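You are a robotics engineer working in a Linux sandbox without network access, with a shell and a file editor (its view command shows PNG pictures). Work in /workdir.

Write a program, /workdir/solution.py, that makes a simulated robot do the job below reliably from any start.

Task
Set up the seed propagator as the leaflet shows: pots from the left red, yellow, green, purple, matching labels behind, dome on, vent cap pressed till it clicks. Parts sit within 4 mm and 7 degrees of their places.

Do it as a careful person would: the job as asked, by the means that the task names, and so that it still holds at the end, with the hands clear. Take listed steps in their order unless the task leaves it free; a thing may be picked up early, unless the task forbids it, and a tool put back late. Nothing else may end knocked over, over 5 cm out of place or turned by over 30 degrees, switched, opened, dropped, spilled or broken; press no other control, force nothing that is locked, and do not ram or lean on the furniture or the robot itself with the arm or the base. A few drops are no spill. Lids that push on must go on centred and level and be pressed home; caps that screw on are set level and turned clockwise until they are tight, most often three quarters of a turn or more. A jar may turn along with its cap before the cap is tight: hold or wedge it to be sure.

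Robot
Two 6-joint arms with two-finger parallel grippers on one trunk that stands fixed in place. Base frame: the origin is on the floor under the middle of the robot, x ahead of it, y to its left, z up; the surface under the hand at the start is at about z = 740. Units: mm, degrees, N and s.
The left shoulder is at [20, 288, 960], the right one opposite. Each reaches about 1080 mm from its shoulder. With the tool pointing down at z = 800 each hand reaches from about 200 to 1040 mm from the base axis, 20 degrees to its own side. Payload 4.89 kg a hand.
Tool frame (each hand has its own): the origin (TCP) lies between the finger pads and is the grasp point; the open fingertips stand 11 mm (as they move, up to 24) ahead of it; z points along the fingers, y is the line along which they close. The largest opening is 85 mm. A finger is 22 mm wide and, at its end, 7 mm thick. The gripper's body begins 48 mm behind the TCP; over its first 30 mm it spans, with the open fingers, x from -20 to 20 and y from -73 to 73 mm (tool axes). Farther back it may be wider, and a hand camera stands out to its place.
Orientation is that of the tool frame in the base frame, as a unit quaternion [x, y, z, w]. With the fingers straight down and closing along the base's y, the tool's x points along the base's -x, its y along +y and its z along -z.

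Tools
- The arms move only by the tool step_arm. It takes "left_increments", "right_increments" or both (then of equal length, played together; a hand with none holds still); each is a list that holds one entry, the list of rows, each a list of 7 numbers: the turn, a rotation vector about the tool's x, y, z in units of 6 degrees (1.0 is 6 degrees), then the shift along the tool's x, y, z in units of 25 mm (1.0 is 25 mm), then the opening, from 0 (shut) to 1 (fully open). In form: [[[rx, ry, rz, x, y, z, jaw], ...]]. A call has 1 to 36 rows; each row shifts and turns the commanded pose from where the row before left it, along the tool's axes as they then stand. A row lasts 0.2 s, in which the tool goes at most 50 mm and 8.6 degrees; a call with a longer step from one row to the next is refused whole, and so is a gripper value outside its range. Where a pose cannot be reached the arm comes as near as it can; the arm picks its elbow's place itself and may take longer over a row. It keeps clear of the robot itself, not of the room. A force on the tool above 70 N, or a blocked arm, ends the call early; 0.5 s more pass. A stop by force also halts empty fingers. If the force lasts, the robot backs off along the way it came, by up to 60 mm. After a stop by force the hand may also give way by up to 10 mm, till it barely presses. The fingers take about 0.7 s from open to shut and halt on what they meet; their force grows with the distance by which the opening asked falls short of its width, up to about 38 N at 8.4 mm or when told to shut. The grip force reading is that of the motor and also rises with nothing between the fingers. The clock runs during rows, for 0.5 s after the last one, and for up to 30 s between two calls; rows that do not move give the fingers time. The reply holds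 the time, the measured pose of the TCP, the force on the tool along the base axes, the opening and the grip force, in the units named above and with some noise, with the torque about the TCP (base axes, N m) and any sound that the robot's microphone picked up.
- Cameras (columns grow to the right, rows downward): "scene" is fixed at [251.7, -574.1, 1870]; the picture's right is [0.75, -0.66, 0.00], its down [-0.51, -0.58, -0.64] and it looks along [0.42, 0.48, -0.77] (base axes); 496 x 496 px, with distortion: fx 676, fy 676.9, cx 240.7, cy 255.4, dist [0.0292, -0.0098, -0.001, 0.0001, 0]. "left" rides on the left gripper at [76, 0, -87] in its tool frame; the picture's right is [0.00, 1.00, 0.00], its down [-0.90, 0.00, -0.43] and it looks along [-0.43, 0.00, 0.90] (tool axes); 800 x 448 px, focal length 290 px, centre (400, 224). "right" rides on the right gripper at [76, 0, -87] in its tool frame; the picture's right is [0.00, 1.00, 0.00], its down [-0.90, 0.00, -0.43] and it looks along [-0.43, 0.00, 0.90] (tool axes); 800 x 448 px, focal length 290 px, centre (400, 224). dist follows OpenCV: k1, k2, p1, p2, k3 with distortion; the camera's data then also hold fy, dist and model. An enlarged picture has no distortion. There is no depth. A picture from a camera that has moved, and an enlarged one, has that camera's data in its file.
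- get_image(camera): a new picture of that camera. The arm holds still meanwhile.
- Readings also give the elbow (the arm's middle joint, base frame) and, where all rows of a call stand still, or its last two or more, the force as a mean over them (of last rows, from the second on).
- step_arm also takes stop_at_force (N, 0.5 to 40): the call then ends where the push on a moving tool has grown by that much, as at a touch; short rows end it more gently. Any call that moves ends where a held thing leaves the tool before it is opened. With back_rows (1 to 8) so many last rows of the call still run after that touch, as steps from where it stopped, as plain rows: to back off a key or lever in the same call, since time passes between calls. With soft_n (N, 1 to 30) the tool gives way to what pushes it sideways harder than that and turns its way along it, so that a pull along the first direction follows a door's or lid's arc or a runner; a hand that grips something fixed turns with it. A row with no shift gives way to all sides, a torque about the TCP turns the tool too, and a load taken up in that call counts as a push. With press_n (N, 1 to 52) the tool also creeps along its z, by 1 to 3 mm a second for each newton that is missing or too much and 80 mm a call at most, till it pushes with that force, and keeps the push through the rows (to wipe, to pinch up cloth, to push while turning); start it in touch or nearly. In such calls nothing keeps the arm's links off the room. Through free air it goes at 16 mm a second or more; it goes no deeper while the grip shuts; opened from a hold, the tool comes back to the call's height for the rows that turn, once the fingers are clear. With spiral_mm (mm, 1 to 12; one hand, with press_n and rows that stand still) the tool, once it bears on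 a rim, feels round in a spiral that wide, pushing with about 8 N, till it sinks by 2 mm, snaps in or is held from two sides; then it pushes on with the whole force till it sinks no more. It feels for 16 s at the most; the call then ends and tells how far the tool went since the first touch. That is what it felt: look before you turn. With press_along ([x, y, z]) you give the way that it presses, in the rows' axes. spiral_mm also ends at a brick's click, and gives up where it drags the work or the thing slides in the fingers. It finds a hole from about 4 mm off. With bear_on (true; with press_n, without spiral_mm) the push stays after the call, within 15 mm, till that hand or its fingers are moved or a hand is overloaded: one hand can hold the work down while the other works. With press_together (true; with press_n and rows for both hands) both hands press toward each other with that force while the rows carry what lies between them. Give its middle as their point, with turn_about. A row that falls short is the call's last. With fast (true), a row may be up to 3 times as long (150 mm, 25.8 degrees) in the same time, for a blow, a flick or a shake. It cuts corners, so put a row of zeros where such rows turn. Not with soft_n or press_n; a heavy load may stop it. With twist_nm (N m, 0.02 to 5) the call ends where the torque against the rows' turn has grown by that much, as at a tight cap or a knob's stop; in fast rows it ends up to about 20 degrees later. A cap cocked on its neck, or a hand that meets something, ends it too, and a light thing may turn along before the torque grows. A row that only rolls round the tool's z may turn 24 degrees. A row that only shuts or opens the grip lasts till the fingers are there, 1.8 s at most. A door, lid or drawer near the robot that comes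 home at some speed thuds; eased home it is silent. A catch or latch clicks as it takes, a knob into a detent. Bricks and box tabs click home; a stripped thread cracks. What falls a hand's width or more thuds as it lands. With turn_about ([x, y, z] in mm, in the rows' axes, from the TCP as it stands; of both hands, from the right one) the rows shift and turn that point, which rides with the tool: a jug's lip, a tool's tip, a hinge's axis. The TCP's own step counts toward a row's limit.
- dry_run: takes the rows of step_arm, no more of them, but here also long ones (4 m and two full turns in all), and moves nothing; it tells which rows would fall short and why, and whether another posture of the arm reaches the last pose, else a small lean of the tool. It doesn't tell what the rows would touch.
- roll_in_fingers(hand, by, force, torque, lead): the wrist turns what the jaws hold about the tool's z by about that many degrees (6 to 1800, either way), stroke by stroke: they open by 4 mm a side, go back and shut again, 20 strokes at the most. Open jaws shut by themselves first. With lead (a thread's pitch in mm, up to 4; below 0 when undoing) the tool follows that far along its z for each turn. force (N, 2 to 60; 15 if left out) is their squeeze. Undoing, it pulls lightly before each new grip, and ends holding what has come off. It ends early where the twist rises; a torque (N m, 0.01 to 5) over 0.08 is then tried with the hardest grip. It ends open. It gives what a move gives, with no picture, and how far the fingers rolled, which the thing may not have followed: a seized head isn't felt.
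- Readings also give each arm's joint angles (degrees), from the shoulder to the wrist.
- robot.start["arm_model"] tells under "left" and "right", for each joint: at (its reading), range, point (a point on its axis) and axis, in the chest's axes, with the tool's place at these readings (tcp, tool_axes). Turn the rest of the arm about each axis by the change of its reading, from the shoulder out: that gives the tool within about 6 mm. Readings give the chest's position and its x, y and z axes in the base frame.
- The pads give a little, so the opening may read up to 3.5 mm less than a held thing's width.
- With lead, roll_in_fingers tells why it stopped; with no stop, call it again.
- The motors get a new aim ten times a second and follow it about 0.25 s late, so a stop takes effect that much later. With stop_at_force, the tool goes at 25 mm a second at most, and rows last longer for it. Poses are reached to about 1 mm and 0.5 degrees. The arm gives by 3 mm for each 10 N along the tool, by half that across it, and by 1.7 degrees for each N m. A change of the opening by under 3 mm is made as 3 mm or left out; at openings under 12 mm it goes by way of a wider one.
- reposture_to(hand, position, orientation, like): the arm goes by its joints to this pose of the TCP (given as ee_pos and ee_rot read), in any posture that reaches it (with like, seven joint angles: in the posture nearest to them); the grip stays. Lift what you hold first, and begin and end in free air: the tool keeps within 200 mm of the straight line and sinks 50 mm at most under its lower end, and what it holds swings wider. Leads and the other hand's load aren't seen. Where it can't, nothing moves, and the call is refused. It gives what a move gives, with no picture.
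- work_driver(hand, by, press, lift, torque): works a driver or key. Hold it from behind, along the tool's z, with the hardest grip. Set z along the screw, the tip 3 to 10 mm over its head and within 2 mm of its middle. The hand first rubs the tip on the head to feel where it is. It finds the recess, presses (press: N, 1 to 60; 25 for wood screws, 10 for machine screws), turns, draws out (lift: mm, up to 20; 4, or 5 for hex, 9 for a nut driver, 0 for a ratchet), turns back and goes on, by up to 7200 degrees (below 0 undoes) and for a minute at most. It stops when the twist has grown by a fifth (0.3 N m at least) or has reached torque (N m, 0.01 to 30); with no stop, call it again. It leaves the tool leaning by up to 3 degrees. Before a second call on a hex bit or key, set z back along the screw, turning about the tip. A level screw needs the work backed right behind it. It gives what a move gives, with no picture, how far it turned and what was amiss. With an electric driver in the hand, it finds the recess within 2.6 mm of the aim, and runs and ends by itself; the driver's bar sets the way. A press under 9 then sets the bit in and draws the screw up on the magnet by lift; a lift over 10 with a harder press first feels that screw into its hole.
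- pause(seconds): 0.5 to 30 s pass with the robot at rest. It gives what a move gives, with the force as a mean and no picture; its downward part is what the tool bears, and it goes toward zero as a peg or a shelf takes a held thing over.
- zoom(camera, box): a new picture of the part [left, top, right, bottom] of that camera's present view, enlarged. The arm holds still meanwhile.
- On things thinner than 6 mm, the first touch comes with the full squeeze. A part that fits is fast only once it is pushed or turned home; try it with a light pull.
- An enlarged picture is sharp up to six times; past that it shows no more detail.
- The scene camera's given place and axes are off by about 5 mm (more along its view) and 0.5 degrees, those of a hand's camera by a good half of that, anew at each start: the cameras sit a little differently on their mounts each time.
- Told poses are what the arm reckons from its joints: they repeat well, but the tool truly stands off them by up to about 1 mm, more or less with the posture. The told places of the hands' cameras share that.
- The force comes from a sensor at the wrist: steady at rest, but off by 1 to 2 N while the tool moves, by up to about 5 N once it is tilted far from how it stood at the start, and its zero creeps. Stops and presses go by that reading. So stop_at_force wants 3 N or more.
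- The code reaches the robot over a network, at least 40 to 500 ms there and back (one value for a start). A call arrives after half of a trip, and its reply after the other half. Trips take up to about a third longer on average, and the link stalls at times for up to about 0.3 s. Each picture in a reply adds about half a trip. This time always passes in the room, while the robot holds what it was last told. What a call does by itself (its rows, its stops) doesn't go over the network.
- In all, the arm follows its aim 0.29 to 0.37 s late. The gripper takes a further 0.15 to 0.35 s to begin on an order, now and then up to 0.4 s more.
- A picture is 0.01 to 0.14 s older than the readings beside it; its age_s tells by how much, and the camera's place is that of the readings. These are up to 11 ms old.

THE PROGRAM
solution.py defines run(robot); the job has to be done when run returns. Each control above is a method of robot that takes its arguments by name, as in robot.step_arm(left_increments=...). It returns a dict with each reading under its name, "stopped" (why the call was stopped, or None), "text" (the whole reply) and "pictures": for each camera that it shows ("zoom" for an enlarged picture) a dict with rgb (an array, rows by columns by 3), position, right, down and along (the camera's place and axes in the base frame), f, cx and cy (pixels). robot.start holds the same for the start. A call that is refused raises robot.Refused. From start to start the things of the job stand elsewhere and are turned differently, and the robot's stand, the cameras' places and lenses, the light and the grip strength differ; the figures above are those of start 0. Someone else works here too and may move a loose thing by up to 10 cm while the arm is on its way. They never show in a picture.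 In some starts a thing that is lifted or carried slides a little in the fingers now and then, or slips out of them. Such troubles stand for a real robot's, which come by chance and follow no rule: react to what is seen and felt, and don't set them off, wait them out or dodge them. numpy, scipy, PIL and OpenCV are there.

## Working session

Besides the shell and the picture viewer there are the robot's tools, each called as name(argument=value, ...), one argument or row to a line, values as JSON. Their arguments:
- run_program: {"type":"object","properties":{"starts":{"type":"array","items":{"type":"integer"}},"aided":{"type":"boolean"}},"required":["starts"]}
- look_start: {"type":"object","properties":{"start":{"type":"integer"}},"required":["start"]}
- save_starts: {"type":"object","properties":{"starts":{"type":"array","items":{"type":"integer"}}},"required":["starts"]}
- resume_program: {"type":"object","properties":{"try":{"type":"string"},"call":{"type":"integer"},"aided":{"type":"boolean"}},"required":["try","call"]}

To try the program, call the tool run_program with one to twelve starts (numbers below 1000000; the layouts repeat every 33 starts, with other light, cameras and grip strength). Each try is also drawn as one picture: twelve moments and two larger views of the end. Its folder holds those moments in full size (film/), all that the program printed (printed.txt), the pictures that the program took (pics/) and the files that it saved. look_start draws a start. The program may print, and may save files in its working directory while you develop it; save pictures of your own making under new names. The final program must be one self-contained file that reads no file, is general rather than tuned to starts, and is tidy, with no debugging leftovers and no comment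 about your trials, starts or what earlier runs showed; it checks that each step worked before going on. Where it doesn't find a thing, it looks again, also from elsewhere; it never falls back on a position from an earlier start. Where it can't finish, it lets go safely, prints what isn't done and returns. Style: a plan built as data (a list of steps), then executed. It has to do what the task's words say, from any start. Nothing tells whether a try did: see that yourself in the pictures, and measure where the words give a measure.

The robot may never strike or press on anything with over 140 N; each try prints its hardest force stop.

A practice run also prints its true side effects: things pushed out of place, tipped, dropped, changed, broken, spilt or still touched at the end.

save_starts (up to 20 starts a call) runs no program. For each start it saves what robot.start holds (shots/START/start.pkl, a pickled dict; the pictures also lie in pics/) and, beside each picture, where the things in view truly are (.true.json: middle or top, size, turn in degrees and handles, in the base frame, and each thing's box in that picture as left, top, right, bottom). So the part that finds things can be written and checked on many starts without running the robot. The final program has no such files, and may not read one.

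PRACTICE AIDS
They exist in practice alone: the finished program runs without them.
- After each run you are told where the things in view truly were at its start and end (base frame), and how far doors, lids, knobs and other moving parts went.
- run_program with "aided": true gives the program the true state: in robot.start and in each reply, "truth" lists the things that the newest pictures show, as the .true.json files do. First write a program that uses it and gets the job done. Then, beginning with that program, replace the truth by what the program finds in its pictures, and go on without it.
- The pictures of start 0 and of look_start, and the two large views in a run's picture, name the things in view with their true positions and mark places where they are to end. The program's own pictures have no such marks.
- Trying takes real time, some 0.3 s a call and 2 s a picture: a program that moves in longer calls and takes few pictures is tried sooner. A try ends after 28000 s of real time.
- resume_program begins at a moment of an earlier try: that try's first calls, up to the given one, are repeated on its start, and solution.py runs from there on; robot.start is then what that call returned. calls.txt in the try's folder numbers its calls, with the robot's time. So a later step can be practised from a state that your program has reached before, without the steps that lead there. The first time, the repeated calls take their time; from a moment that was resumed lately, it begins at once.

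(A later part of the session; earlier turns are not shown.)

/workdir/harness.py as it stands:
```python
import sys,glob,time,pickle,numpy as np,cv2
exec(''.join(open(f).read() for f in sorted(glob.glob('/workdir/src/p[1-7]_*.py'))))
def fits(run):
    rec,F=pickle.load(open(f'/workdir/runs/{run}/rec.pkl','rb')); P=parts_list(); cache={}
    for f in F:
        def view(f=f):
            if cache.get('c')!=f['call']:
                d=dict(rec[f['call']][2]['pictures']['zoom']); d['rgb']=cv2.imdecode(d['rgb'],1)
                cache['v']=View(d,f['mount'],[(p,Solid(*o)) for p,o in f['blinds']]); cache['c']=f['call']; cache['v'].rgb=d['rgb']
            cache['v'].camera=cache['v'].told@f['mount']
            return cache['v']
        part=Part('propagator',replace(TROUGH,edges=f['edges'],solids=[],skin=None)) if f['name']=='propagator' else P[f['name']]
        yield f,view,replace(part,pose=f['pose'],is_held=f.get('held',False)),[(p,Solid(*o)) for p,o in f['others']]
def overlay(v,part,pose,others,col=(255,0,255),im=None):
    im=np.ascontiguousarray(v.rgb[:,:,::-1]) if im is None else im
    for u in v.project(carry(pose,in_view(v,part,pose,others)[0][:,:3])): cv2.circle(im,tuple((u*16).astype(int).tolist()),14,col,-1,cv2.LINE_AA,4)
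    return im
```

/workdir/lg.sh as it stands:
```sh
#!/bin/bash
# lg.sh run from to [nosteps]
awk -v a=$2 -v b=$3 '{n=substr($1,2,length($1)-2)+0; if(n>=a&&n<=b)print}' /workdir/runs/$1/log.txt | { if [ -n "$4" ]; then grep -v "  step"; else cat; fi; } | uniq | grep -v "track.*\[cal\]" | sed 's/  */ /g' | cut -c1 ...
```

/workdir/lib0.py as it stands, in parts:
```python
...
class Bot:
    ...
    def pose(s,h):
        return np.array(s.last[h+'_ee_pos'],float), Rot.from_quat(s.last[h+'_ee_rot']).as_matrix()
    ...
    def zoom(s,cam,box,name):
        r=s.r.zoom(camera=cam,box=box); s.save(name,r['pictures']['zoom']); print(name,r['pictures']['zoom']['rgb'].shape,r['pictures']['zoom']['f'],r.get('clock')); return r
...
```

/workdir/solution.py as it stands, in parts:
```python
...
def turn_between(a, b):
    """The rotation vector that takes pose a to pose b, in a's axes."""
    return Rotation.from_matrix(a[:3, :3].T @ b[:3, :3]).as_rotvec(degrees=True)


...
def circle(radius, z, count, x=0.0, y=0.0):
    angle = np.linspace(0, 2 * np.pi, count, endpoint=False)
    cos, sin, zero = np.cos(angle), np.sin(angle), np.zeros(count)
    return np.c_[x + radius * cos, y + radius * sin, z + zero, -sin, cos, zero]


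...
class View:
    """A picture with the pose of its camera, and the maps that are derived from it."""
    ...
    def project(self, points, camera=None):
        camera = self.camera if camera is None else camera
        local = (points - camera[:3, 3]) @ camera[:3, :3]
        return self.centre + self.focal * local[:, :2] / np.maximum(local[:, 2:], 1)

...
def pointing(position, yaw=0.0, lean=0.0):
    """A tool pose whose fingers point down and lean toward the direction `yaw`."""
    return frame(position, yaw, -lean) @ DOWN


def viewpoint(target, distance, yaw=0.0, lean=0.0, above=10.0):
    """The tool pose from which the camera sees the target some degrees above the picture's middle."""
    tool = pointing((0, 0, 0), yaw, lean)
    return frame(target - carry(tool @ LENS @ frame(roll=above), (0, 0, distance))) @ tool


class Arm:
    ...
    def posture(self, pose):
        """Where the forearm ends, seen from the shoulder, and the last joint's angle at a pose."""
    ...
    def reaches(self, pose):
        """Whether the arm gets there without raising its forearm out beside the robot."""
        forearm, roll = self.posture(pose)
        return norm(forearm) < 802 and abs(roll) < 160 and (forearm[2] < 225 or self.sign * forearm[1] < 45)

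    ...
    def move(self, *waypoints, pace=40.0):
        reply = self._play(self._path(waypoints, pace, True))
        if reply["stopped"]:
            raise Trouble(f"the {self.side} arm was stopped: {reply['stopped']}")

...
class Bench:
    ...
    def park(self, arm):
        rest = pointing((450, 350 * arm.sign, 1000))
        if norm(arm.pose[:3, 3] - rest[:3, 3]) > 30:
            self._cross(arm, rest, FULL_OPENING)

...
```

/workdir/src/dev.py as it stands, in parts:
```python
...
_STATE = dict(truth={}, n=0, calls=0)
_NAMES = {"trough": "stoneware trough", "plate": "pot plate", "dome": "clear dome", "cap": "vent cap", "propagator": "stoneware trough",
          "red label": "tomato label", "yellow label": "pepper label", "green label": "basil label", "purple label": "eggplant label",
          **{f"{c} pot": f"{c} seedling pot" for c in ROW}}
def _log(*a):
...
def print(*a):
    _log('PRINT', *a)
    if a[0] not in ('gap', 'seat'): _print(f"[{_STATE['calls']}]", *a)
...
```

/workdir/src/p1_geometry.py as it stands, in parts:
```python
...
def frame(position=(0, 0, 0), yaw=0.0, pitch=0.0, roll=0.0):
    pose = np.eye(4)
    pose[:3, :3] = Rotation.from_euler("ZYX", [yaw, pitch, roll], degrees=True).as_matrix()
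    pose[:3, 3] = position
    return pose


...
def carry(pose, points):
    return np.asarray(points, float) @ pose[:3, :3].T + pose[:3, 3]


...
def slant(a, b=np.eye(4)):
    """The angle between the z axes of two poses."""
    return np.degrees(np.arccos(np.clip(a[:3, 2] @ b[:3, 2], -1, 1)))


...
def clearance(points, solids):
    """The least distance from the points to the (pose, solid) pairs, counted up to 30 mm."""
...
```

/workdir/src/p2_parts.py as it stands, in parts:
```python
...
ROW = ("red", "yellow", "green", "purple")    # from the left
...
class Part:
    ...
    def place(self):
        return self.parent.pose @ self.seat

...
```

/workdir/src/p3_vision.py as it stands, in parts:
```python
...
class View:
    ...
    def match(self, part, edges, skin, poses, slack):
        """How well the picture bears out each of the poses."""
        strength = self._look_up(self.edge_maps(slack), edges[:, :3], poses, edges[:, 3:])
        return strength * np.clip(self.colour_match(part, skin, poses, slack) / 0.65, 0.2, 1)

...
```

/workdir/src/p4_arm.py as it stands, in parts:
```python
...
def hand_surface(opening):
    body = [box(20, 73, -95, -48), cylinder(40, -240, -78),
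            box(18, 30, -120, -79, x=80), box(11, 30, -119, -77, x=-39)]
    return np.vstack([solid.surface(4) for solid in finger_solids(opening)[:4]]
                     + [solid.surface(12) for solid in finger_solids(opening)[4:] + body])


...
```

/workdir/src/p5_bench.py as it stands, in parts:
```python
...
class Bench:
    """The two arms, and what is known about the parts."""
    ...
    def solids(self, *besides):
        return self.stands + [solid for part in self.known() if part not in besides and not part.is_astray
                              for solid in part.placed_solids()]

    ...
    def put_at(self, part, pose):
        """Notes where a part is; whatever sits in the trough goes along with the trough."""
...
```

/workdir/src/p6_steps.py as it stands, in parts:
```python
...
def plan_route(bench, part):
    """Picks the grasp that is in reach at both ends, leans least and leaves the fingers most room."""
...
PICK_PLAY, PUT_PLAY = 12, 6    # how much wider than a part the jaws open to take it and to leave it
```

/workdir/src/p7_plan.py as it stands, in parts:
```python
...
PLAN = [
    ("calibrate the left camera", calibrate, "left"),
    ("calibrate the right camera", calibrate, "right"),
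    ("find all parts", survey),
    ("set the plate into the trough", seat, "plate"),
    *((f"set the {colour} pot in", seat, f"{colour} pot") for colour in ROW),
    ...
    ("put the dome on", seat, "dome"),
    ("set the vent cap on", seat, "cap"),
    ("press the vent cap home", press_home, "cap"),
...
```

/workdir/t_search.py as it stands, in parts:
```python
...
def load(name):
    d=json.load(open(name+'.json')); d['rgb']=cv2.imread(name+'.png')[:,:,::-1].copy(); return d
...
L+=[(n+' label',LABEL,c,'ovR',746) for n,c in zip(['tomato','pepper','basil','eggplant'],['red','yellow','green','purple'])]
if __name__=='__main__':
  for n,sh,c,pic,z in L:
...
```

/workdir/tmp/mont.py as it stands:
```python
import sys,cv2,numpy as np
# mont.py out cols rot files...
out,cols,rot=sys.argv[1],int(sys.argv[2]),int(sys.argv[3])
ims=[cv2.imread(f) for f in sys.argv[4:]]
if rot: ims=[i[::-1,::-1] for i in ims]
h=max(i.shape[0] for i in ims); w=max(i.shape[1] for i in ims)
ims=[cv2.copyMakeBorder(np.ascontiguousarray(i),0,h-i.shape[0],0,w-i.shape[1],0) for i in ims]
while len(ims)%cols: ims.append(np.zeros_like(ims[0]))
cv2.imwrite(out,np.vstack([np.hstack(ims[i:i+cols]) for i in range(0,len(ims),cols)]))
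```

```bash
cd /workdir && cat > t_route.py <<'E'
from harness import *
import json
N={"trough": "stoneware trough", "plate": "pot plate", "dome": "clear dome", "cap": "vent cap",
   "red label": "tomato label", "yellow label": "pepper label", "green label": "basil label", "purple label": "eggplant label",**{f"{c} pot": f"{c} seedling pot" for c in ROW}}
def truth(i):
    T={}
    for f in glob.glob(f'/workdir/shots/{i%33}/pics/*.true.json'):
        for t in json.load(open(f))['things']: T[t['name']]=t
    return T
class R:
    Refused=KeyError
    def __init__(s,i): s.start=pickle.load(open(f'/workdir/shots/{i}/start.pkl','rb'))
def bench_of(i):
    b=Bench(R(i)); T=truth(i)
    for n,p in b.parts.items():
        t=T[N[n]]; c=np.array(t['centre'],float); c[2]=740 if n=='trough' else 752
        b.put_at(p,frame(c,t['yaw']))
    return b
if __name__=='__main__':
  for i in map(int,sys.argv[1:]):
    try: b=bench_of(i)
    except KeyError as e: print(i,'no truth',e); continue
    out=[]
    for step in PLAN:
        if step[1] is not seat: continue
        p=b.parts[step[2]]
        try:
            r=plan_route(b,p); t=p.pose@r.grasp; t2=p.place@frame(yaw=r.turn)@r.grasp; s=b.solids(p)
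            rooms=[clearance(carry(q,hand_surface(p.shape.grip.width+k)),s) for q,k in ((t,PICK_PLAY),(t2,PUT_PLAY))]
            out.append(f"{r.arm.side[0].upper()}{180-slant(t):.0f}"+(f"({min(rooms):.0f})" if min(rooms)<4 else ''))
        except Trouble: out.append('FAIL')
        if p.shape.stand is not None: b.stands.append((p.pose,p.shape.stand))
        p.pose=p.place; p.is_seated=True
    print(i,b.trough.pose[:2,3],' '.join(out),flush=True)
E
export OMP_NUM_THREADS=1 OPENBLAS_NUM_THREADS=1
(python3 t_route.py $(seq 0 16) > tmp/o1.txt & python3 t_route.py $(seq 17 32) > tmp/o2.txt; wait); cat tmp/o1.txt tmp/o2.txt; python3 -c "
import pickle; s=pickle.load(open('shots/7/start.pkl','rb')); import pprint; pprint.pprint(s['arm_model'],width=200,compact=True); print(s['left_joint angles'],s['right_joint angles'])"
```

```text
0 [886.  82.] L0 L25 L0 R10 R5(3) L20 R35 R20 R15 L5 R20
1 [802.  90.] L0 R25 L0 R0 R0(3) L20 R20 R5 R0 L0 R10
2 [802. 240.] L0 L0(3) L0 L0 L0(3) L0 L20 L10 L10 L0 L25
3 [802. 140.] L0 R25 L0 L0 R0(3) L15 R30 R10 R5 L0 R15
4 [802. 140.] L0 R25 L0 L0 R0(3) L15 R30 R10 R5 L0 R15
5 [802. 240.] L0 L0(3) L0 L0 L0(3) L0 L20 L10 L10 L0 R25
6 [802. 140.] L0 R25 L0 L0 R0(3) L15 R30 R10 R5 L0 R10
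7 [852.  40.] L0 R25 L5 R0 R0(3) R35 R20 R10 R10 L0 R15
8 [802. 140.] L0 R25 L0 L0 R0(3) L10 R30 R10 R5 L0 R15
9 [802. 140.] L0 R25 L0 L0 R0(3) L15 R30 R10 R5 L0 R15
10 [852.  40.] L0 R25 L5 R0 R0(3) R35 R20 R10 R10 L0 R15
11 [802. 140.] L0 R25 L0 L0 R0(3) L10 R30 R10 R5 L0 R15
12 [802. 140.] L0 R25 L0 L0 R0(3) L15 R30 R10 R5 L0 R15
13 [802.  40.] L0 R10(3) L0 R0 R0(3) R20 R10 R0 R0 L0 R5
14 [802. 140.] L0 R25 L0 L0 R0(3) L15 R30 R10 R5 L0 R15
15 [802. 240.] L0 L0(3) L0 L0 L0(3) L0 L20 L10 L10 L0 L25
16 [802. 190.] L0 L0(3) L0 L0 R0(3) L5 L30 L20 R10 L0 R20
17 [802. 140.] L0 R25 L0 L0 L0(3) L15 R30 R10 R5 L0 R15
18 [802. 140.] L0 R25 L0 L0 R0(3) L15 R30 R10 R5 L0 R15
19 [802. 140.] L0 R25 L0 L0 R0(3) L15 R30 R10 R5 L0 R15
20 [802. 190.] L0 L5(3) L0 L0 R0(3) L5 L30 L20 R10 L0 R20
21 [802. 190.] L0 L5(3) L0 L0 R0(3) L5 L30 L20 R10 L0 R20
22 [883.  86.] L0 L25 L0 L5 R5(3) L20 R40 R20 R10 L5 R20
23 [802.  90.] L0 R25 L0 R0 R0(3) L20 R20 R5 R0 L0 R10
24 [802. 140.] L0 L10(3) L0 L0 R0(3) L15 R30 R10 R5 L0 R15
25 [852.  90.] L0 R25 L0 R5 R0(3) L35 R30 R15 R10 L0 R20
26 [802. 140.] L0 R25 L0 L0 R0(3) L15 R30 R10 R5 L0 R15
27 [802. 140.] L0 R25 L0 L0 R0(3) L15 R30 R10 R5 L0 R15
28 [802. 190.] L0 L5(3) L0 L0 R0(3) L5 L30 L20 R10 L0 R20
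29 [802. 140.] L0 R25 L0 L0 R0(3) L15 R30 R10 R5 L0 R15
30 [852.  90.] L0 R25 L0 R5 R0(3) L35 R30 R15 R10 L0 R20
31 [802. 140.] L0 R25 L0 L0 R0(3) L15 R30 R10 R5 L0 R15
32 [802. 140.] L0 R25 L0 L0 R0(3) L15 R30 R10 R5 L0 R15
{'left': {'at': [21.15, 13.14, 0.0, 87.76, 100.89, 89.98, 21.15],
          'axis': [[0.0, 0.0, -1.0], [0.3609, 0.9326, 0.0], [0.0, 0.0, 0.0], [0.3609, 0.9326, 0.0], [-0.3609, -0.9326, 0.0], [0.9326, -0.3609, -0.0002], [0.0003, 0.0002, 1.0]],
          'point': [[60.0, 420.0, 0.0], [10.2, 291.3, 0.0], [10.2, 291.3, 0.0], [147.6, 378.6, 413.9], [506.6, 239.7, 339.8], [460.8, 121.3, 339.8], [554.0, 85.1, 239.7]],
          'range': [[-170.0, 170.0], [-95.0, 112.0], [0.0, 0.0], [2.0, 164.0], [-66.0, 273.0], [-170.0, 170.0], [-175.0, 175.0]],
          'slides': [False, False, False, False, False, False, False],
          'tcp': [554.0, 85.1, 97.7],
          'tool_axes': [[-1.0, 0.0001, 0.0003], [0.0001, 1.0, -0.0002], [-0.0003, -0.0002, -1.0]]},
 'right': {'at': [-6.9, 10.48, 0.0, 91.96, 102.42, 89.98, -6.91],
           'axis': [[0.0, 0.0, 1.0], [0.1201, 0.9928, 0.0], [0.0, 0.0, 0.0], [0.1201, 0.9928, 0.0], [-0.1201, -0.9928, 0.0], [-0.9928, 0.1201, 0.0003], [-0.0003, 0.0004, -1.0]],
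           'point': [[60.0, -420.0, 0.0], [76.6, -283.0, 0.0], [76.6, -283.0, 0.0], [137.6, -422.3, 417.9], [517.6, -468.3, 333.5], [532.9, -342.2, 333.5], [632.1, -354.2, 233.4]],
           'range': [[-170.0, 170.0], [-95.0, 112.0], [0.0, 0.0], [2.0, 164.0], [-66.0, 273.0], [-170.0, 170.0], [-175.0, 175.0]],
           'slides': [False, False, False, False, False, False, False],
           'tcp': [632.1, -354.1, 91.4],
           'tool_axes': [[-1.0, -0.0003, 0.0003], [-0.0003, 1.0, 0.0004], [-0.0003, 0.0004, -1.0]]}}
[21.2, 13.1, 0.0, 87.8, 100.9, 90.0, 21.1] [-6.9, 10.5, 0.0, 92.0, 102.4, 90.0, -6.9]
```

```bash
cd /workdir && grep -n "route\|search" runs/015_start7/log.txt | cut -c1-150 | sed -n '8,60p' | grep -v " no "; ./lg.sh 015_start7 176 200 | grep -v "propagator\|track plate"| cut -c1-150 | head -30
```

```text
35:[20] search yellow pot OK h1.00 s0.97 c0.99 m0.83 [ 759.  -176.3  750.4] -0.0 t0.0 ERR [ 4.   0.7 -1.1] 0.0 tilt 0.0/0
36:[20] search green pot OK h1.00 s0.78 c0.92 m0.75 [ 832.6 -185.2  753.3] 0.0 t0.0 ERR [2.6 0.8 1.8] 0.0 tilt 0.0/0
37:[20] search purple pot OK h1.00 s0.81 c0.99 m0.78 [ 758.6 -262.3  750.1] 0.0 t0.0 ERR [ 3.6  0.7 -1.4] 0.0 tilt 0.0/0
106:[37] search dome OK h1.00 s0.86 c1.00 m0.60 [866.3 403.5 753. ] 179.9 t0.3 ERR [-0.8 -0.8  1.5] -0.1 tilt 0.3/0
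107:[37] search dome OK h1.00 s0.76 c1.00 m0.56 [868.6 406.8 746.3] 0.2 t0.8 ERR [ 1.8  2.2 -5.2] 0.2 tilt 0.8/0
116:[37] search cap OK h0.78 s0.55 c0.51 m0.36 [909.8 268.  752. ] 0.0 t0.0 ERR [-85.2 488.    0. ] 0.0 tilt 0.0/0
119:[39] search trough OK h1.00 s0.98 c0.81 m0.76 [851.4  39.5 740.4] 90.0 t0.1 ERR [-0.6 -0.6  0.4] -0.0 tilt 0.1/0
120:[39] search red label OK h1.00 s0.84 c0.96 m0.57 [ 906.6 -178.6  751.7] 90.7 t0.0 ERR [-0.5 -1.6  0.2] 0.7 tilt 0.0/0
121:[39] search red label OK h1.00 s0.88 c0.95 m0.60 [ 912.6 -188.3  739.7] 90.4 t0.1 ERR [  5.6 -11.3 -11.8] 0.4 tilt 0.1/0
122:[39] search yellow label OK h1.00 s0.61 c0.43 m0.25 [712.9 284.5 752.1] 95.1 t0.0 ERR [-236.1  547.5    0.6] 5.1 tilt 0.0/0
123:[39] search yellow label OK h1.00 s0.54 c0.51 m0.30 [713.4 301.7 740. ] 94.6 t0.1 ERR [-235.7  564.7  -11.5] 4.6 tilt 0.1/0
126:[39] search purple label OK h1.00 s0.82 c0.82 m0.62 [ 948.6 -177.8  751.8] 88.8 t0.0 ERR [-0.4 -0.7  0.3] -1.2 tilt 0.0/0
127:[39] search purple label OK h1.00 s0.78 c0.83 m0.58 [ 955.8 -187.   739.9] 87.9 t0.1 ERR [  6.8 -10.  -11.6] -2.1 tilt 0.1/0
130:[42] search green label OK h1.00 s0.95 c0.96 m0.66 [ 907.5 -261.9  752. ] 90.2 t0.1 ERR [0.5 1.1 0.5] 0.2 tilt 0.1/0
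131:[42] search green label OK h1.00 s0.91 c0.96 m0.66 [ 914.7 -265.8  740.2] 89.1 t0.2 ERR [  7.7  -2.8 -11.3] -0.9 tilt 0.2/0
132:[42] route plate left lean 0 yaw 90 turn 0
143:[53] search trough OK h1.00 s0.58 c0.65 m0.54 [858.9  41.1 742.2] 90.0 t0.1 ERR [6.9 1.1 2.2] -0.0 tilt 0.1/0
163:[67] search trough OK h0.63 s0.97 c0.70 m0.78 [851.1  39.6 739.9] 89.9 t0.0 ERR [-1.  -0.4 -0.1] -0.1 tilt 0.0/0
165:[69] search trough OK h1.00 s0.99 c0.82 m0.75 [851.3  39.7 740. ] 89.9 t0.1 ERR [-0.7 -0.3  0. ] -0.1 tilt 0.1/0
181:[79] route red pot right lean 25 yaw 0 turn 130
208:[98] route yellow pot left lean 5 yaw -30 turn 80
240:[120] route green pot right lean 0 yaw 10 turn 120
267:[139] route purple pot right lean 0 yaw 0 turn 140
294:[158] route red label right lean 35 yaw 1 turn 0
321:[177] route yellow label left lean 0 yaw 5 turn 0
338:[189] search yellow label OK h1.00 s0.53 c0.58 m0.36 [713.3 366.3 752. ] 94.4 t0.1 ERR [-2.357e+02  6.293e+02  5.000e-01] 4.4 tilt 0.1/0
339:[189] search yellow label OK h0.86 s0.80 c0.60 m0.44 [ 712.  -157.4  740.1] 89.8 t0.1 ERR [-237.   105.5  -11.4] -0.2 tilt 0.1/0
340:[189] route yellow label left lean 0 yaw 0 turn 0
346:[193] search yellow label OK h0.89 s0.53 c0.48 m0.50 [ 861.4 -145.9  752. ] -178.9 t0.2 ERR [-87.5 117.1   0.5] -88.9 tilt 0.2/0
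348:[193] route yellow label right lean 20 yaw -89 turn 0
[176] step right 8 [878.4, 151.7, 871.3] F [0.6, -1.0, 0.4] w 43.9 t 346.6 
[177] track red label OK h1.00 s0.71 c0.99 m0.70 [885.5 151.7 779.3] -89.8 t1.7 ERR [ 0.9 -0.2 0.8] 0.2 tilt 1.7/0
[177] PRINT seat red label [-111.2 31.7 1.1] 2.0
[177] route yellow label left lean 0 yaw 5 turn 0
[178] step right 18 [448.9, -348.7, 1001.1] F [0.3, 0.5, -0.3] w 85.1 t 351.8 
[179] step left 11 [712.8, 284.7, 838.4] F [-1.2, 0.1, 0.7] w 49.9 t 354.8 
[180] track yellow label no h1.00 s0.32 c0.28 m0.08 [703.9 285. 752.3] -90.0 t0.2 ERR [-245.1 548. 0.8] 0.0 tilt 0.2/0
[180] search yellow label no h0.67 s0.49 c0.26 m0.09 [718.5 336. 751.6] -0.2 t0.1 ERR [-2.305e+02 5.989e+02 1.000e-01] 89.8 tilt 0.1/0
[180] search yellow label no h0.89 s0.38 c0.26 m0.08 [709.1 332.9 740.1] 89.8 t0.2 ERR [-239.9 596. -11.4] -0.2 tilt 0.2/0
[181] step left 1 [713.4, 285.5, 847.5] F [-0.8, 0.6, 0.1] w 49.9 t 357.4 
[182] step left 8 [687.4, 284.7, 1048.2] F [-0.8, 0.7, -0.3] w 84.9 t 359.8 
[183] search yellow label no h0.95 s0.47 c0.44 m0.36 [862.3 225. 751.8] -0.5 t0.0 ERR [-8.670e+01 4.881e+02 3.000e-01] 89.5 tilt 0.0/0
[183] search yellow label no h1.00 s0.45 c0.43 m0.33 [828.2 223.2 739.9] 0.6 t0.0 ERR [-120.8 486.2 -11.6] -89.4 tilt 0.0/0
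[184] step left 6 [720.1, 284.2, 933.6] F [-1.2, 0.7, 0.3] w 84.9 t 364.0 
[185] search yellow label no h1.00 s0.76 c0.30 m0.20 [708.3 410.2 752.3] 89.6 t0.0 ERR [-240.7 673.2 0.8] -0.4 tilt 0.0/0
[185] search yellow label no h1.00 s0.78 c0.31 m0.21 [711.4 418.7 740.4] 89.7 t0.3 ERR [-237.5 681.7 -11.1] -0.3 tilt 0.3/0
[186] step left 12 [780.2, 351.8, 1080.6] F [-0.2, 0.3, -0.4] w 84.9 t 368.7 
[187] search yellow label no h1.00 s0.49 c0.62 m0.39 [714.4 415.7 752. ] 93.3 t0.1 ERR [-2.346e+02 6.787e+02 5.000e-01] 3.3 tilt 0.1/0
[187] search yellow label no h1.00 s0.37 c0.60 m0.45 [713.9 407.6 740. ] 90.9 t0.1 ERR [-235.1 670.6 -11.5] 0.9 tilt 0.1/0
[188] step left 12 [784.5, 129.5, 1087.2] F [-0.3, 0.8, 0.5] w 84.9 t 374.8 
[189] search yellow label OK h1.00 s0.53 c0.58 m0.36 [713.3 366.3 752. ] 94.4 t0.1 ERR [-2.357e+02 6.293e+02 5.000e-01] 4.4 tilt 0.1/0
[189] search yellow label OK h0.86 s0.80 c0.60 m0.44 [ 712. -157.4 740.1] 89.8 t0.1 ERR [-237. 105.5 -11.4] -0.2 tilt 0.1/0
[189] route yellow label left lean 0 yaw 0 turn 0
[190] step left 12 [710.6, -157.7, 827.9] F [0.0, 0.8, -0.5] w 49.9 t 380.4 
[191] track yellow label no h1.00 s0.39 c0.28 m0.12 [ 709. -165.9 738.7] -90.2 t0.1 ERR [-240. 97.1 -12.8] -0.2 tilt 0.1/0
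[191] search yellow label no h0.92 s0.46 c0.28 m0.11 [ 720.4 -147.2 752. ] 179.9 t0.1 ERR [-228.6 115.7 0.5] 89.9 tilt 0.1/0
[191] search yellow label no h0.92 s0.46 c0.28 m0.15 [ 732.9 -146.2 740.1] -0.0 t0.0 ERR [-216.1 116.8 -11.4] 90.0 tilt 0.0/0
[192] step left 8 [650.1, -156.8, 1043.5] F [-0.6, 0.3, 0.2] w 84.9 t 384.1 
[193] search yellow label OK h0.89 s0.53 c0.48 m0.50 [ 861.4 -145.9 752. ] -178.9 t0.2 ERR [-87.5 117.1 0.5] -88.9 tilt 0.2/0
[193] search yellow label no h1.00 s0.49 c0.49 m0.49 [ 854.4 -145.4 740. ] -179.2 t0.2 ERR [-94.6 117.5 -11.5] -89.2 tilt 0.2/0
```

```bash
cd /workdir && cat > stats.py <<'E'
import sys,re,glob,collections,numpy as np
R=collections.defaultdict(list)
for f in sum((glob.glob(f'/workdir/runs/{p}*/log.txt') for p in sys.argv[2:]),[]):
    seen={}
    for l in open(f):
        m=re.match(r'\[(\d+)\] (search|track) (.*?)(\[cal\])? (OK|no) h([\d.]+) s([\d.]+) c([\d.]+) m(-?[\d.]+) .*ERR \[(.*?)\] (\S+)',l)
        if not m or m[2]!=sys.argv[1]: continue
        h,s,c,me=map(float,m.group(6,7,8,9)); e=np.array(m[10].split(),float); err=np.linalg.norm(e)
        if h<(.7 if sys.argv[1]=='search' else .01): continue
        R[m[3],'T' if err<5 else 'F' if err>25 else 'near'].append((s,c,me,f.split('/')[3][:3]+f.split('start')[1].split('/')[0].rjust(3,'_')+':'+m[1],round(err)))
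for k in sorted(R):
    v=R[k]; v.sort(key=lambda r:r[0]*r[1]*r[2],reverse=k[1]!='T')
    print(k,len(v),' '.join(f"{s:.2f}/{c:.2f}/{m:.2f}@{w}"+(f"e{e}" if k[1]=='near' else '') for s,c,m,w,e in v[:3]))
E
python3 stats.py search 014 015
```

```text
('cap', 'F') 14 0.55/0.51/0.36@015__7:37 0.31/0.56/0.23@015__2:29 0.34/0.55/0.21@015__2:29
('cap', 'T') 8 0.89/0.42/0.48@014_32:39 0.64/0.83/0.58@015_16:255 0.92/0.68/0.75@015__2:31
('cap', 'near') 8 0.94/0.72/0.79@015__0:39e15 0.84/0.84/0.71@015_16:39e14 0.89/0.74/0.74@014_31:33e16
('dome', 'F') 5 0.44/1.00/0.37@015_16:39 0.39/1.00/0.39@015__2:29 0.37/1.00/0.36@015__2:31
('dome', 'T') 9 0.80/1.00/0.62@014_32:37 0.82/1.00/0.61@014_31:31 0.86/1.00/0.60@015__7:37
('dome', 'near') 7 0.84/1.00/0.69@015_16:47e6 0.79/1.00/0.72@015_23:37e6 0.75/1.00/0.60@015_14:31e6
('green label', 'F') 3 0.43/0.70/0.34@015_23:39 0.38/0.43/0.15@015__7:37 0.31/0.41/0.14@015__7:37
('green label', 'T') 6 0.85/0.68/0.49@015__2:31 0.69/0.85/0.50@015_16:39 0.86/0.72/0.63@014_31:33
('green label', 'near') 9 0.91/0.96/0.66@015__7:42e14 0.91/0.85/0.64@015_23:42e13 0.81/0.84/0.59@014_32:39e14
('green pot', 'F') 1 0.23/0.27/0.08@015__7:3
('green pot', 'T') 4 0.70/0.92/0.79@015__0:20 0.79/0.84/0.77@015_23:20 0.78/0.92/0.75@015__7:20
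('green pot', 'near') 4 0.88/1.00/0.72@015_14:14e5 0.87/0.87/0.83@014_32:20e5 0.86/1.00/0.73@015__2:12e7
('plate', 'F') 8 0.43/1.00/0.29@014_32:20 0.37/1.00/0.32@015_14:14 0.35/1.00/0.32@015__7:20
('plate', 'T') 6 0.94/1.00/0.78@015__2:3 0.98/1.00/0.78@015_16:3 0.96/1.00/0.81@015__7:3
('plate', 'near') 2 0.98/1.00/0.83@014_32:3e8 0.97/1.00/0.81@014_31:3e8
('purple label', 'T') 8 0.88/0.55/0.53@014_31:33 0.78/0.84/0.53@015_23:39 0.80/0.78/0.66@015__0:39
('purple label', 'near') 8 0.88/0.93/0.62@015_14:33e15 0.82/0.81/0.66@014_32:39e13 0.77/0.79/0.68@015__0:39e14
('purple pot', 'T') 6 0.75/0.97/0.79@015__0:20 0.80/0.97/0.79@015_23:20 0.81/0.96/0.79@015_14:14
('purple pot', 'near') 2 0.77/0.95/0.81@014_31:14e6 0.65/0.99/0.77@015__2:12e8
('red label', 'F') 2 0.41/0.28/0.07@015_14:31 0.51/0.25/0.06@015_14:31
('red label', 'T') 8 0.78/0.93/0.57@015_14:33 0.78/0.90/0.65@015__2:31 0.81/0.91/0.62@015_23:39
('red label', 'near') 8 0.88/0.89/0.65@015__0:39e15 0.88/0.95/0.60@015__7:39e17 0.83/0.88/0.66@014_32:39e14
('red pot', 'T') 6 0.65/1.00/0.72@015_16:20 0.73/1.00/0.69@015_14:14 0.78/1.00/0.71@015_23:20
('red pot', 'near') 2 0.76/0.97/0.76@014_31:14e6 0.60/0.99/0.77@015__2:12e8
('trough', 'F') 1 0.41/0.40/0.16@015_16:37
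('trough', 'T') 16 0.91/0.84/0.75@015_16:57 1.00/0.72/0.81@014_31:35 0.98/0.81/0.76@015__7:39
('trough', 'near') 1 0.58/0.65/0.54@015__7:53e7
('yellow label', 'F') 34 0.80/0.60/0.44@015__7:189 0.85/0.46/0.41@015__7:200 0.75/0.44/0.45@015__7:200
('yellow label', 'T') 6 0.84/0.86/0.55@014_32:39 0.85/0.82/0.60@015_16:39 0.78/0.88/0.65@015_23:39
('yellow label', 'near') 8 0.90/0.91/0.66@014_32:39e16 0.80/0.88/0.68@015_23:39e16 0.81/0.89/0.63@014_31:33e17
('yellow pot', 'F') 2 0.27/0.49/0.12@015__7:3 0.20/0.16/0.03@014_31:3
('yellow pot', 'T') 6 0.86/0.85/0.83@014_32:20 0.87/0.97/0.78@015_14:14 0.95/0.94/0.82@015__0:20
('yellow pot', 'near') 2 0.90/0.95/0.81@014_31:14e5 0.87/1.00/0.79@015__2:12e8
```

```bash
cd /workdir/runs && python3 ../tmp/mont.py /workdir/tmp/m.png 2 1 015_start7/ov039.jpg 015_start7/ov053.jpg 015_start7/ov069.jpg 015_start16/ov260.jpg
```

```text
(no output)
```

View /workdir/tmp/m.png

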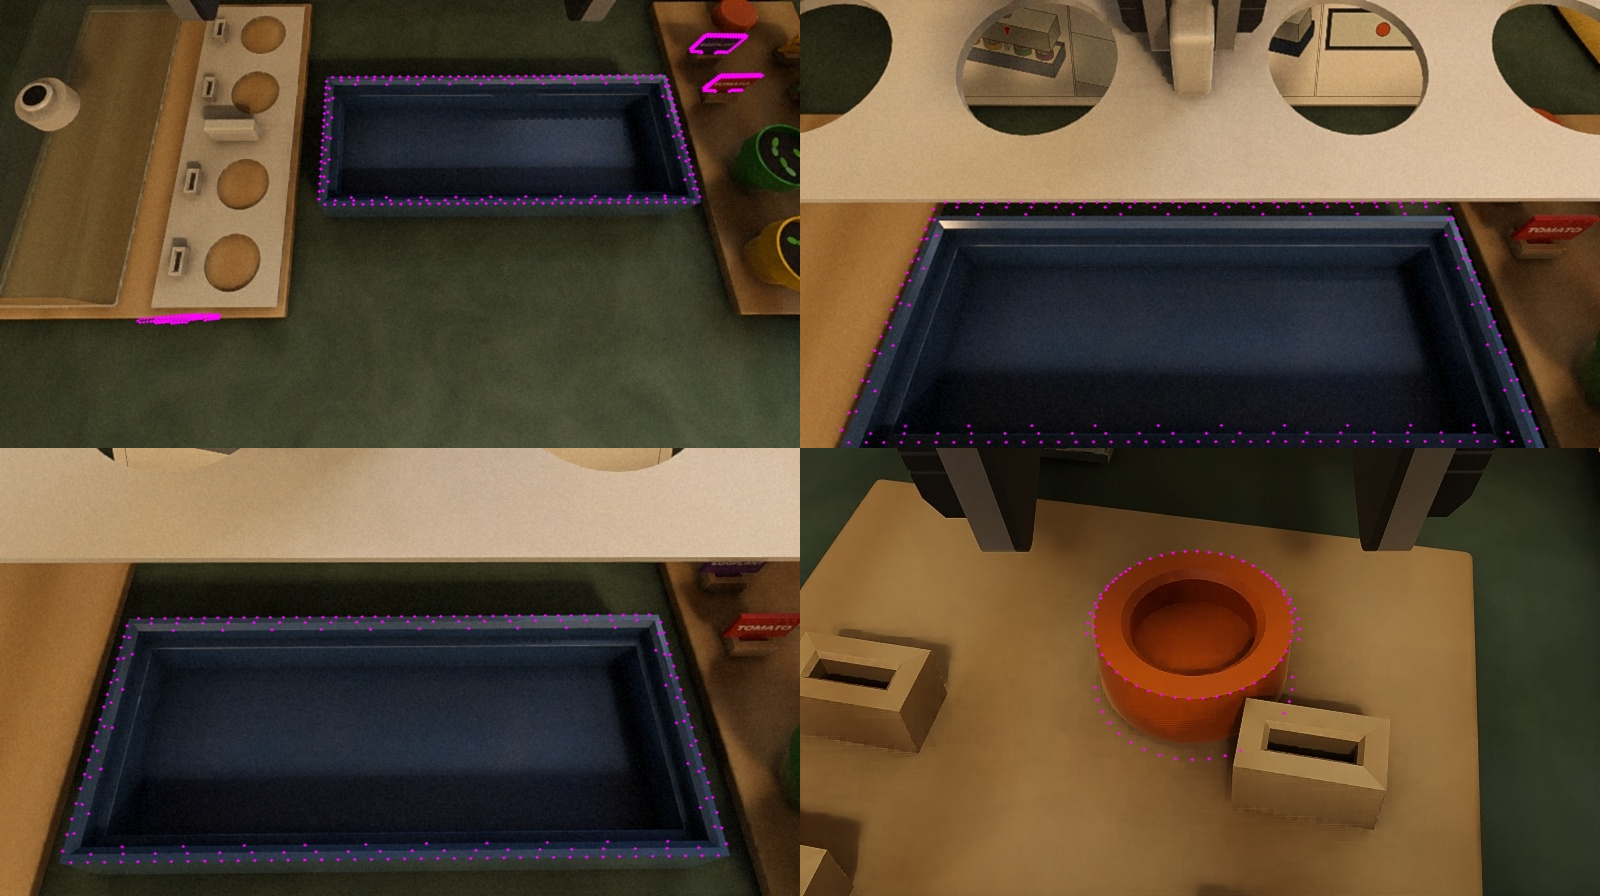

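```bash
cd /workdir && cat src/p[1-5]_*.py > solution.py && cat >> solution.py <<'E'
def run(robot):
    b=Bench(robot); a=b.arms['right']
    t=np.array([860,-120,780.])
    for k,(yaw,lean,d) in enumerate(((150,-10,170),(-150,-10,170))):
        p=viewpoint(t,d,yaw,lean); print(a.reaches(p))
        if a.reaches(p):
            a.move(p); r=robot.zoom(camera='right',box=[200,60,600,284]); cv2.imwrite(f'b{k}.png',r['pictures']['zoom']['rgb'][:,:,::-1]); break
    a.move(viewpoint(np.array([550,-100,740.]),380)); r=robot.get_image(camera='right'); pic=r['pictures']['right']
    v=View(pic,np.eye(4),[]); im=np.ascontiguousarray(pic['rgb'][:,:,::-1])
    for x in range(400,701,50):
        for y in range(-400,301,100):
            u=v.project(np.array([[x,y,740.]]))[0].astype(int); cv2.circle(im,tuple(u.tolist()),2,(0,255,255),-1)
            if y==-100: cv2.putText(im,str(x),tuple(u.tolist()),0,.5,(0,255,255))
    cv2.imwrite('t.png',im)
    L=b.arms['left']; b.park(L); b.park(a)
    for phi,half in ((35,90),(35,45)):
        c=np.array([620,0,1000.]); 
        for arm in (L,a):
            yaw=phi-90*arm.sign
            best=min((pointing(c,yaw,half)@frame((0,0,-35),yaw=r) for r in (0,90,180,270) if (r//90)%2==(arm.sign>0)),key=lambda p:abs(arm.posture(p)[1]))
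            print(arm.side,arm.reaches(best),arm.posture(best))
            arm.jaws=50; arm.move(best@frame((0,0,-60))); arm.move(best,pace=10)
            print((arm.pose[:3,3]-best[:3,3]).round(1),turn_between(arm.pose,best).round(1))
        for arm in (L,a):
            arm.move(arm.pose@frame((0,0,12)),pace=4); arm.move(arm.pose@frame((0,0,12)),pace=4)
        r=robot.step_arm(left_increments=[[[0,0,0,0,0,0,50/85]]]); print({k:r[k] for k in r if 'joint angles' in k or 'ee_pos' in k or 'force' in k})
        cv2.imwrite(f'h{half}.png',robot.get_image(camera='scene')['pictures']['scene']['rgb'][:,:,::-1])
        cv2.imwrite(f'g{half}.png',robot.get_image(camera='left')['pictures']['left']['rgb'][:,:,::-1])
        for arm in (L,a): arm.move(arm.pose@frame((0,0,-60))); b.park(arm)
E
```

```text
(no output)
```

run_program(
  starts=[31],
  aided=true,
)

```text
start 31: the program ran to its end; ended at 89 s after 36 calls; force stops 0; side effects: none; picture: runs/016_start31/film.png
truly, at the start (base frame, mm): stoneware trough middle [802.0, 140.0, 766.0], turned -90.0 degrees; pot plate middle [817.0, 376.0, 769.0], turned 0.0 degrees; clear dome middle [817.0, 504.0, 798.0], turned 0.0 degrees; red seedling pot middle [792.0, -163.0, 778.0], turned -90.0 degrees; tomato label middle [857.0, -77.0, 773.0], turned -90.0 degrees; yellow seedling pot middle [705.0, -77.0, 778.0], turned -90.0 degrees; pepper label middle [899.0, -163.0, 773.0], turned -90.0 degrees; green seedling pot middle [792.0, -77.0, 778.0], turned -90.0 degrees; basil label middle [857.0, -163.0, 773.0], turned -90.0 degrees; purple seedling pot middle [705.0, -163.0, 778.0], turned -90.0 degrees; eggplant label middle [899.0, -77.0, 773.0], turned -90.0 degrees; vent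 cap middle [945.0, -120.0, 760.0], turned -90.0 degrees; seedling board middle [817.0, -120.0, 753.0], turned -90.0 degrees
truly, at the end (base frame, mm): stoneware trough middle [802.0, 140.0, 766.0], turned -90.0 degrees; pot plate middle [817.0, 376.0, 769.0], turned 0.0 degrees; clear dome middle [817.0, 504.0, 798.0], turned 0.0 degrees; red seedling pot middle [792.0, -163.0, 778.0], turned -90.0 degrees; tomato label middle [857.0, -77.0, 773.0], turned -90.0 degrees; yellow seedling pot middle [705.0, -77.0, 778.0], turned -90.0 degrees; pepper label middle [899.0, -163.0, 773.0], turned -90.0 degrees; green seedling pot middle [792.0, -77.0, 778.0], turned -90.0 degrees; basil label middle [857.0, -163.0, 773.0], turned -90.0 degrees; purple seedling pot middle [705.0, -163.0, 778.0], turned -90.0 degrees; eggplant label middle [899.0, -77.0, 773.0], turned -90.0 degrees; vent cap middle [945.0, -120.0, 760.0], turned -90.0 degrees
True
left True (array([420.107783  , -60.46143828, -59.9       ]), np.float64(-89.99999999999999))
[ 0.7 -0.5 -0.5] [0.2 0.  0.3]
right True (array([729.67830406,  59.53874709, 140.1       ]), np.float64(9.032890727175107e-15))
[-0.7  0.3 -0.4] [-0.1  0.  -0.2]
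{'left_ee_pos': [614.0, 8.4, 999.8], 'left_wrist_force': [0.6, 3.3, -5.1], 'left_mean force': [0.49, 3.42, -4.96], 'left_gripper_force': 0.1, 'left_joint angles': [10.5, 44.7, 0.0, 113.0, 247.9, 45.4, -89.5], 'right_ee_pos': [625.6, -8.6, 1000.0], 'right_wrist_force': [0.5, -0.1, -0.8], 'right_mean force': [0.54, -0.13, -0.78], 'right_gripper_force': 0.1, 'right_joint angles': [6.4, 54.7, 0.0, 51.0, 15.6, 28.7, 0.2]}
left True (array([ 405.86068854, -109.51153788,  175.10037638]), np.float64(59.40724274778315))
[1.  0.1 0.6] [-0.   0.1 -0. ]
right True (array([605.62084263, 111.09613872, 274.40616986]), np.float64(-57.071663409303234))
[ 0.4 -0.  -0.2] [-0.1 -0.   0. ]
{'left_ee_pos': [616.0, 6.0, 1008.1], 'left_wrist_force': [1.3, 2.7, -2.7], 'left_mean force': [1.03, 2.47, -2.71], 'left_gripper_force': 0.0, 'left_joint angles': [16.4, 18.1, 0.0, 110.8, 166.9, 63.9, 60.6], 'right_ee_pos': [625.0, -6.6, 1007.8], 'right_wrist_force': [0.2, -0.2, -0.1], 'right_mean force': [0.3, -0.3, 0.09], 'right_gripper_force': 0.0, 'right_joint angles': [11.6, 33.3, 0.0, 71.4, 82.8, 49.6, 58.4]}
```

```bash
cd /workdir/runs/016_start31 && python3 ../../tmp/mont.py /workdir/tmp/m.png 2 0 b0.png t.png h90.png g90.png h45.png g45.png && python3 -c "
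import cv2; i=cv2.imread('/workdir/tmp/m.png'); cv2.imwrite('/workdir/tmp/m.png',cv2.resize(i,None,fx=.8,fy=.8,interpolation=cv2.INTER_AREA))"
```

```text
(no output)
```

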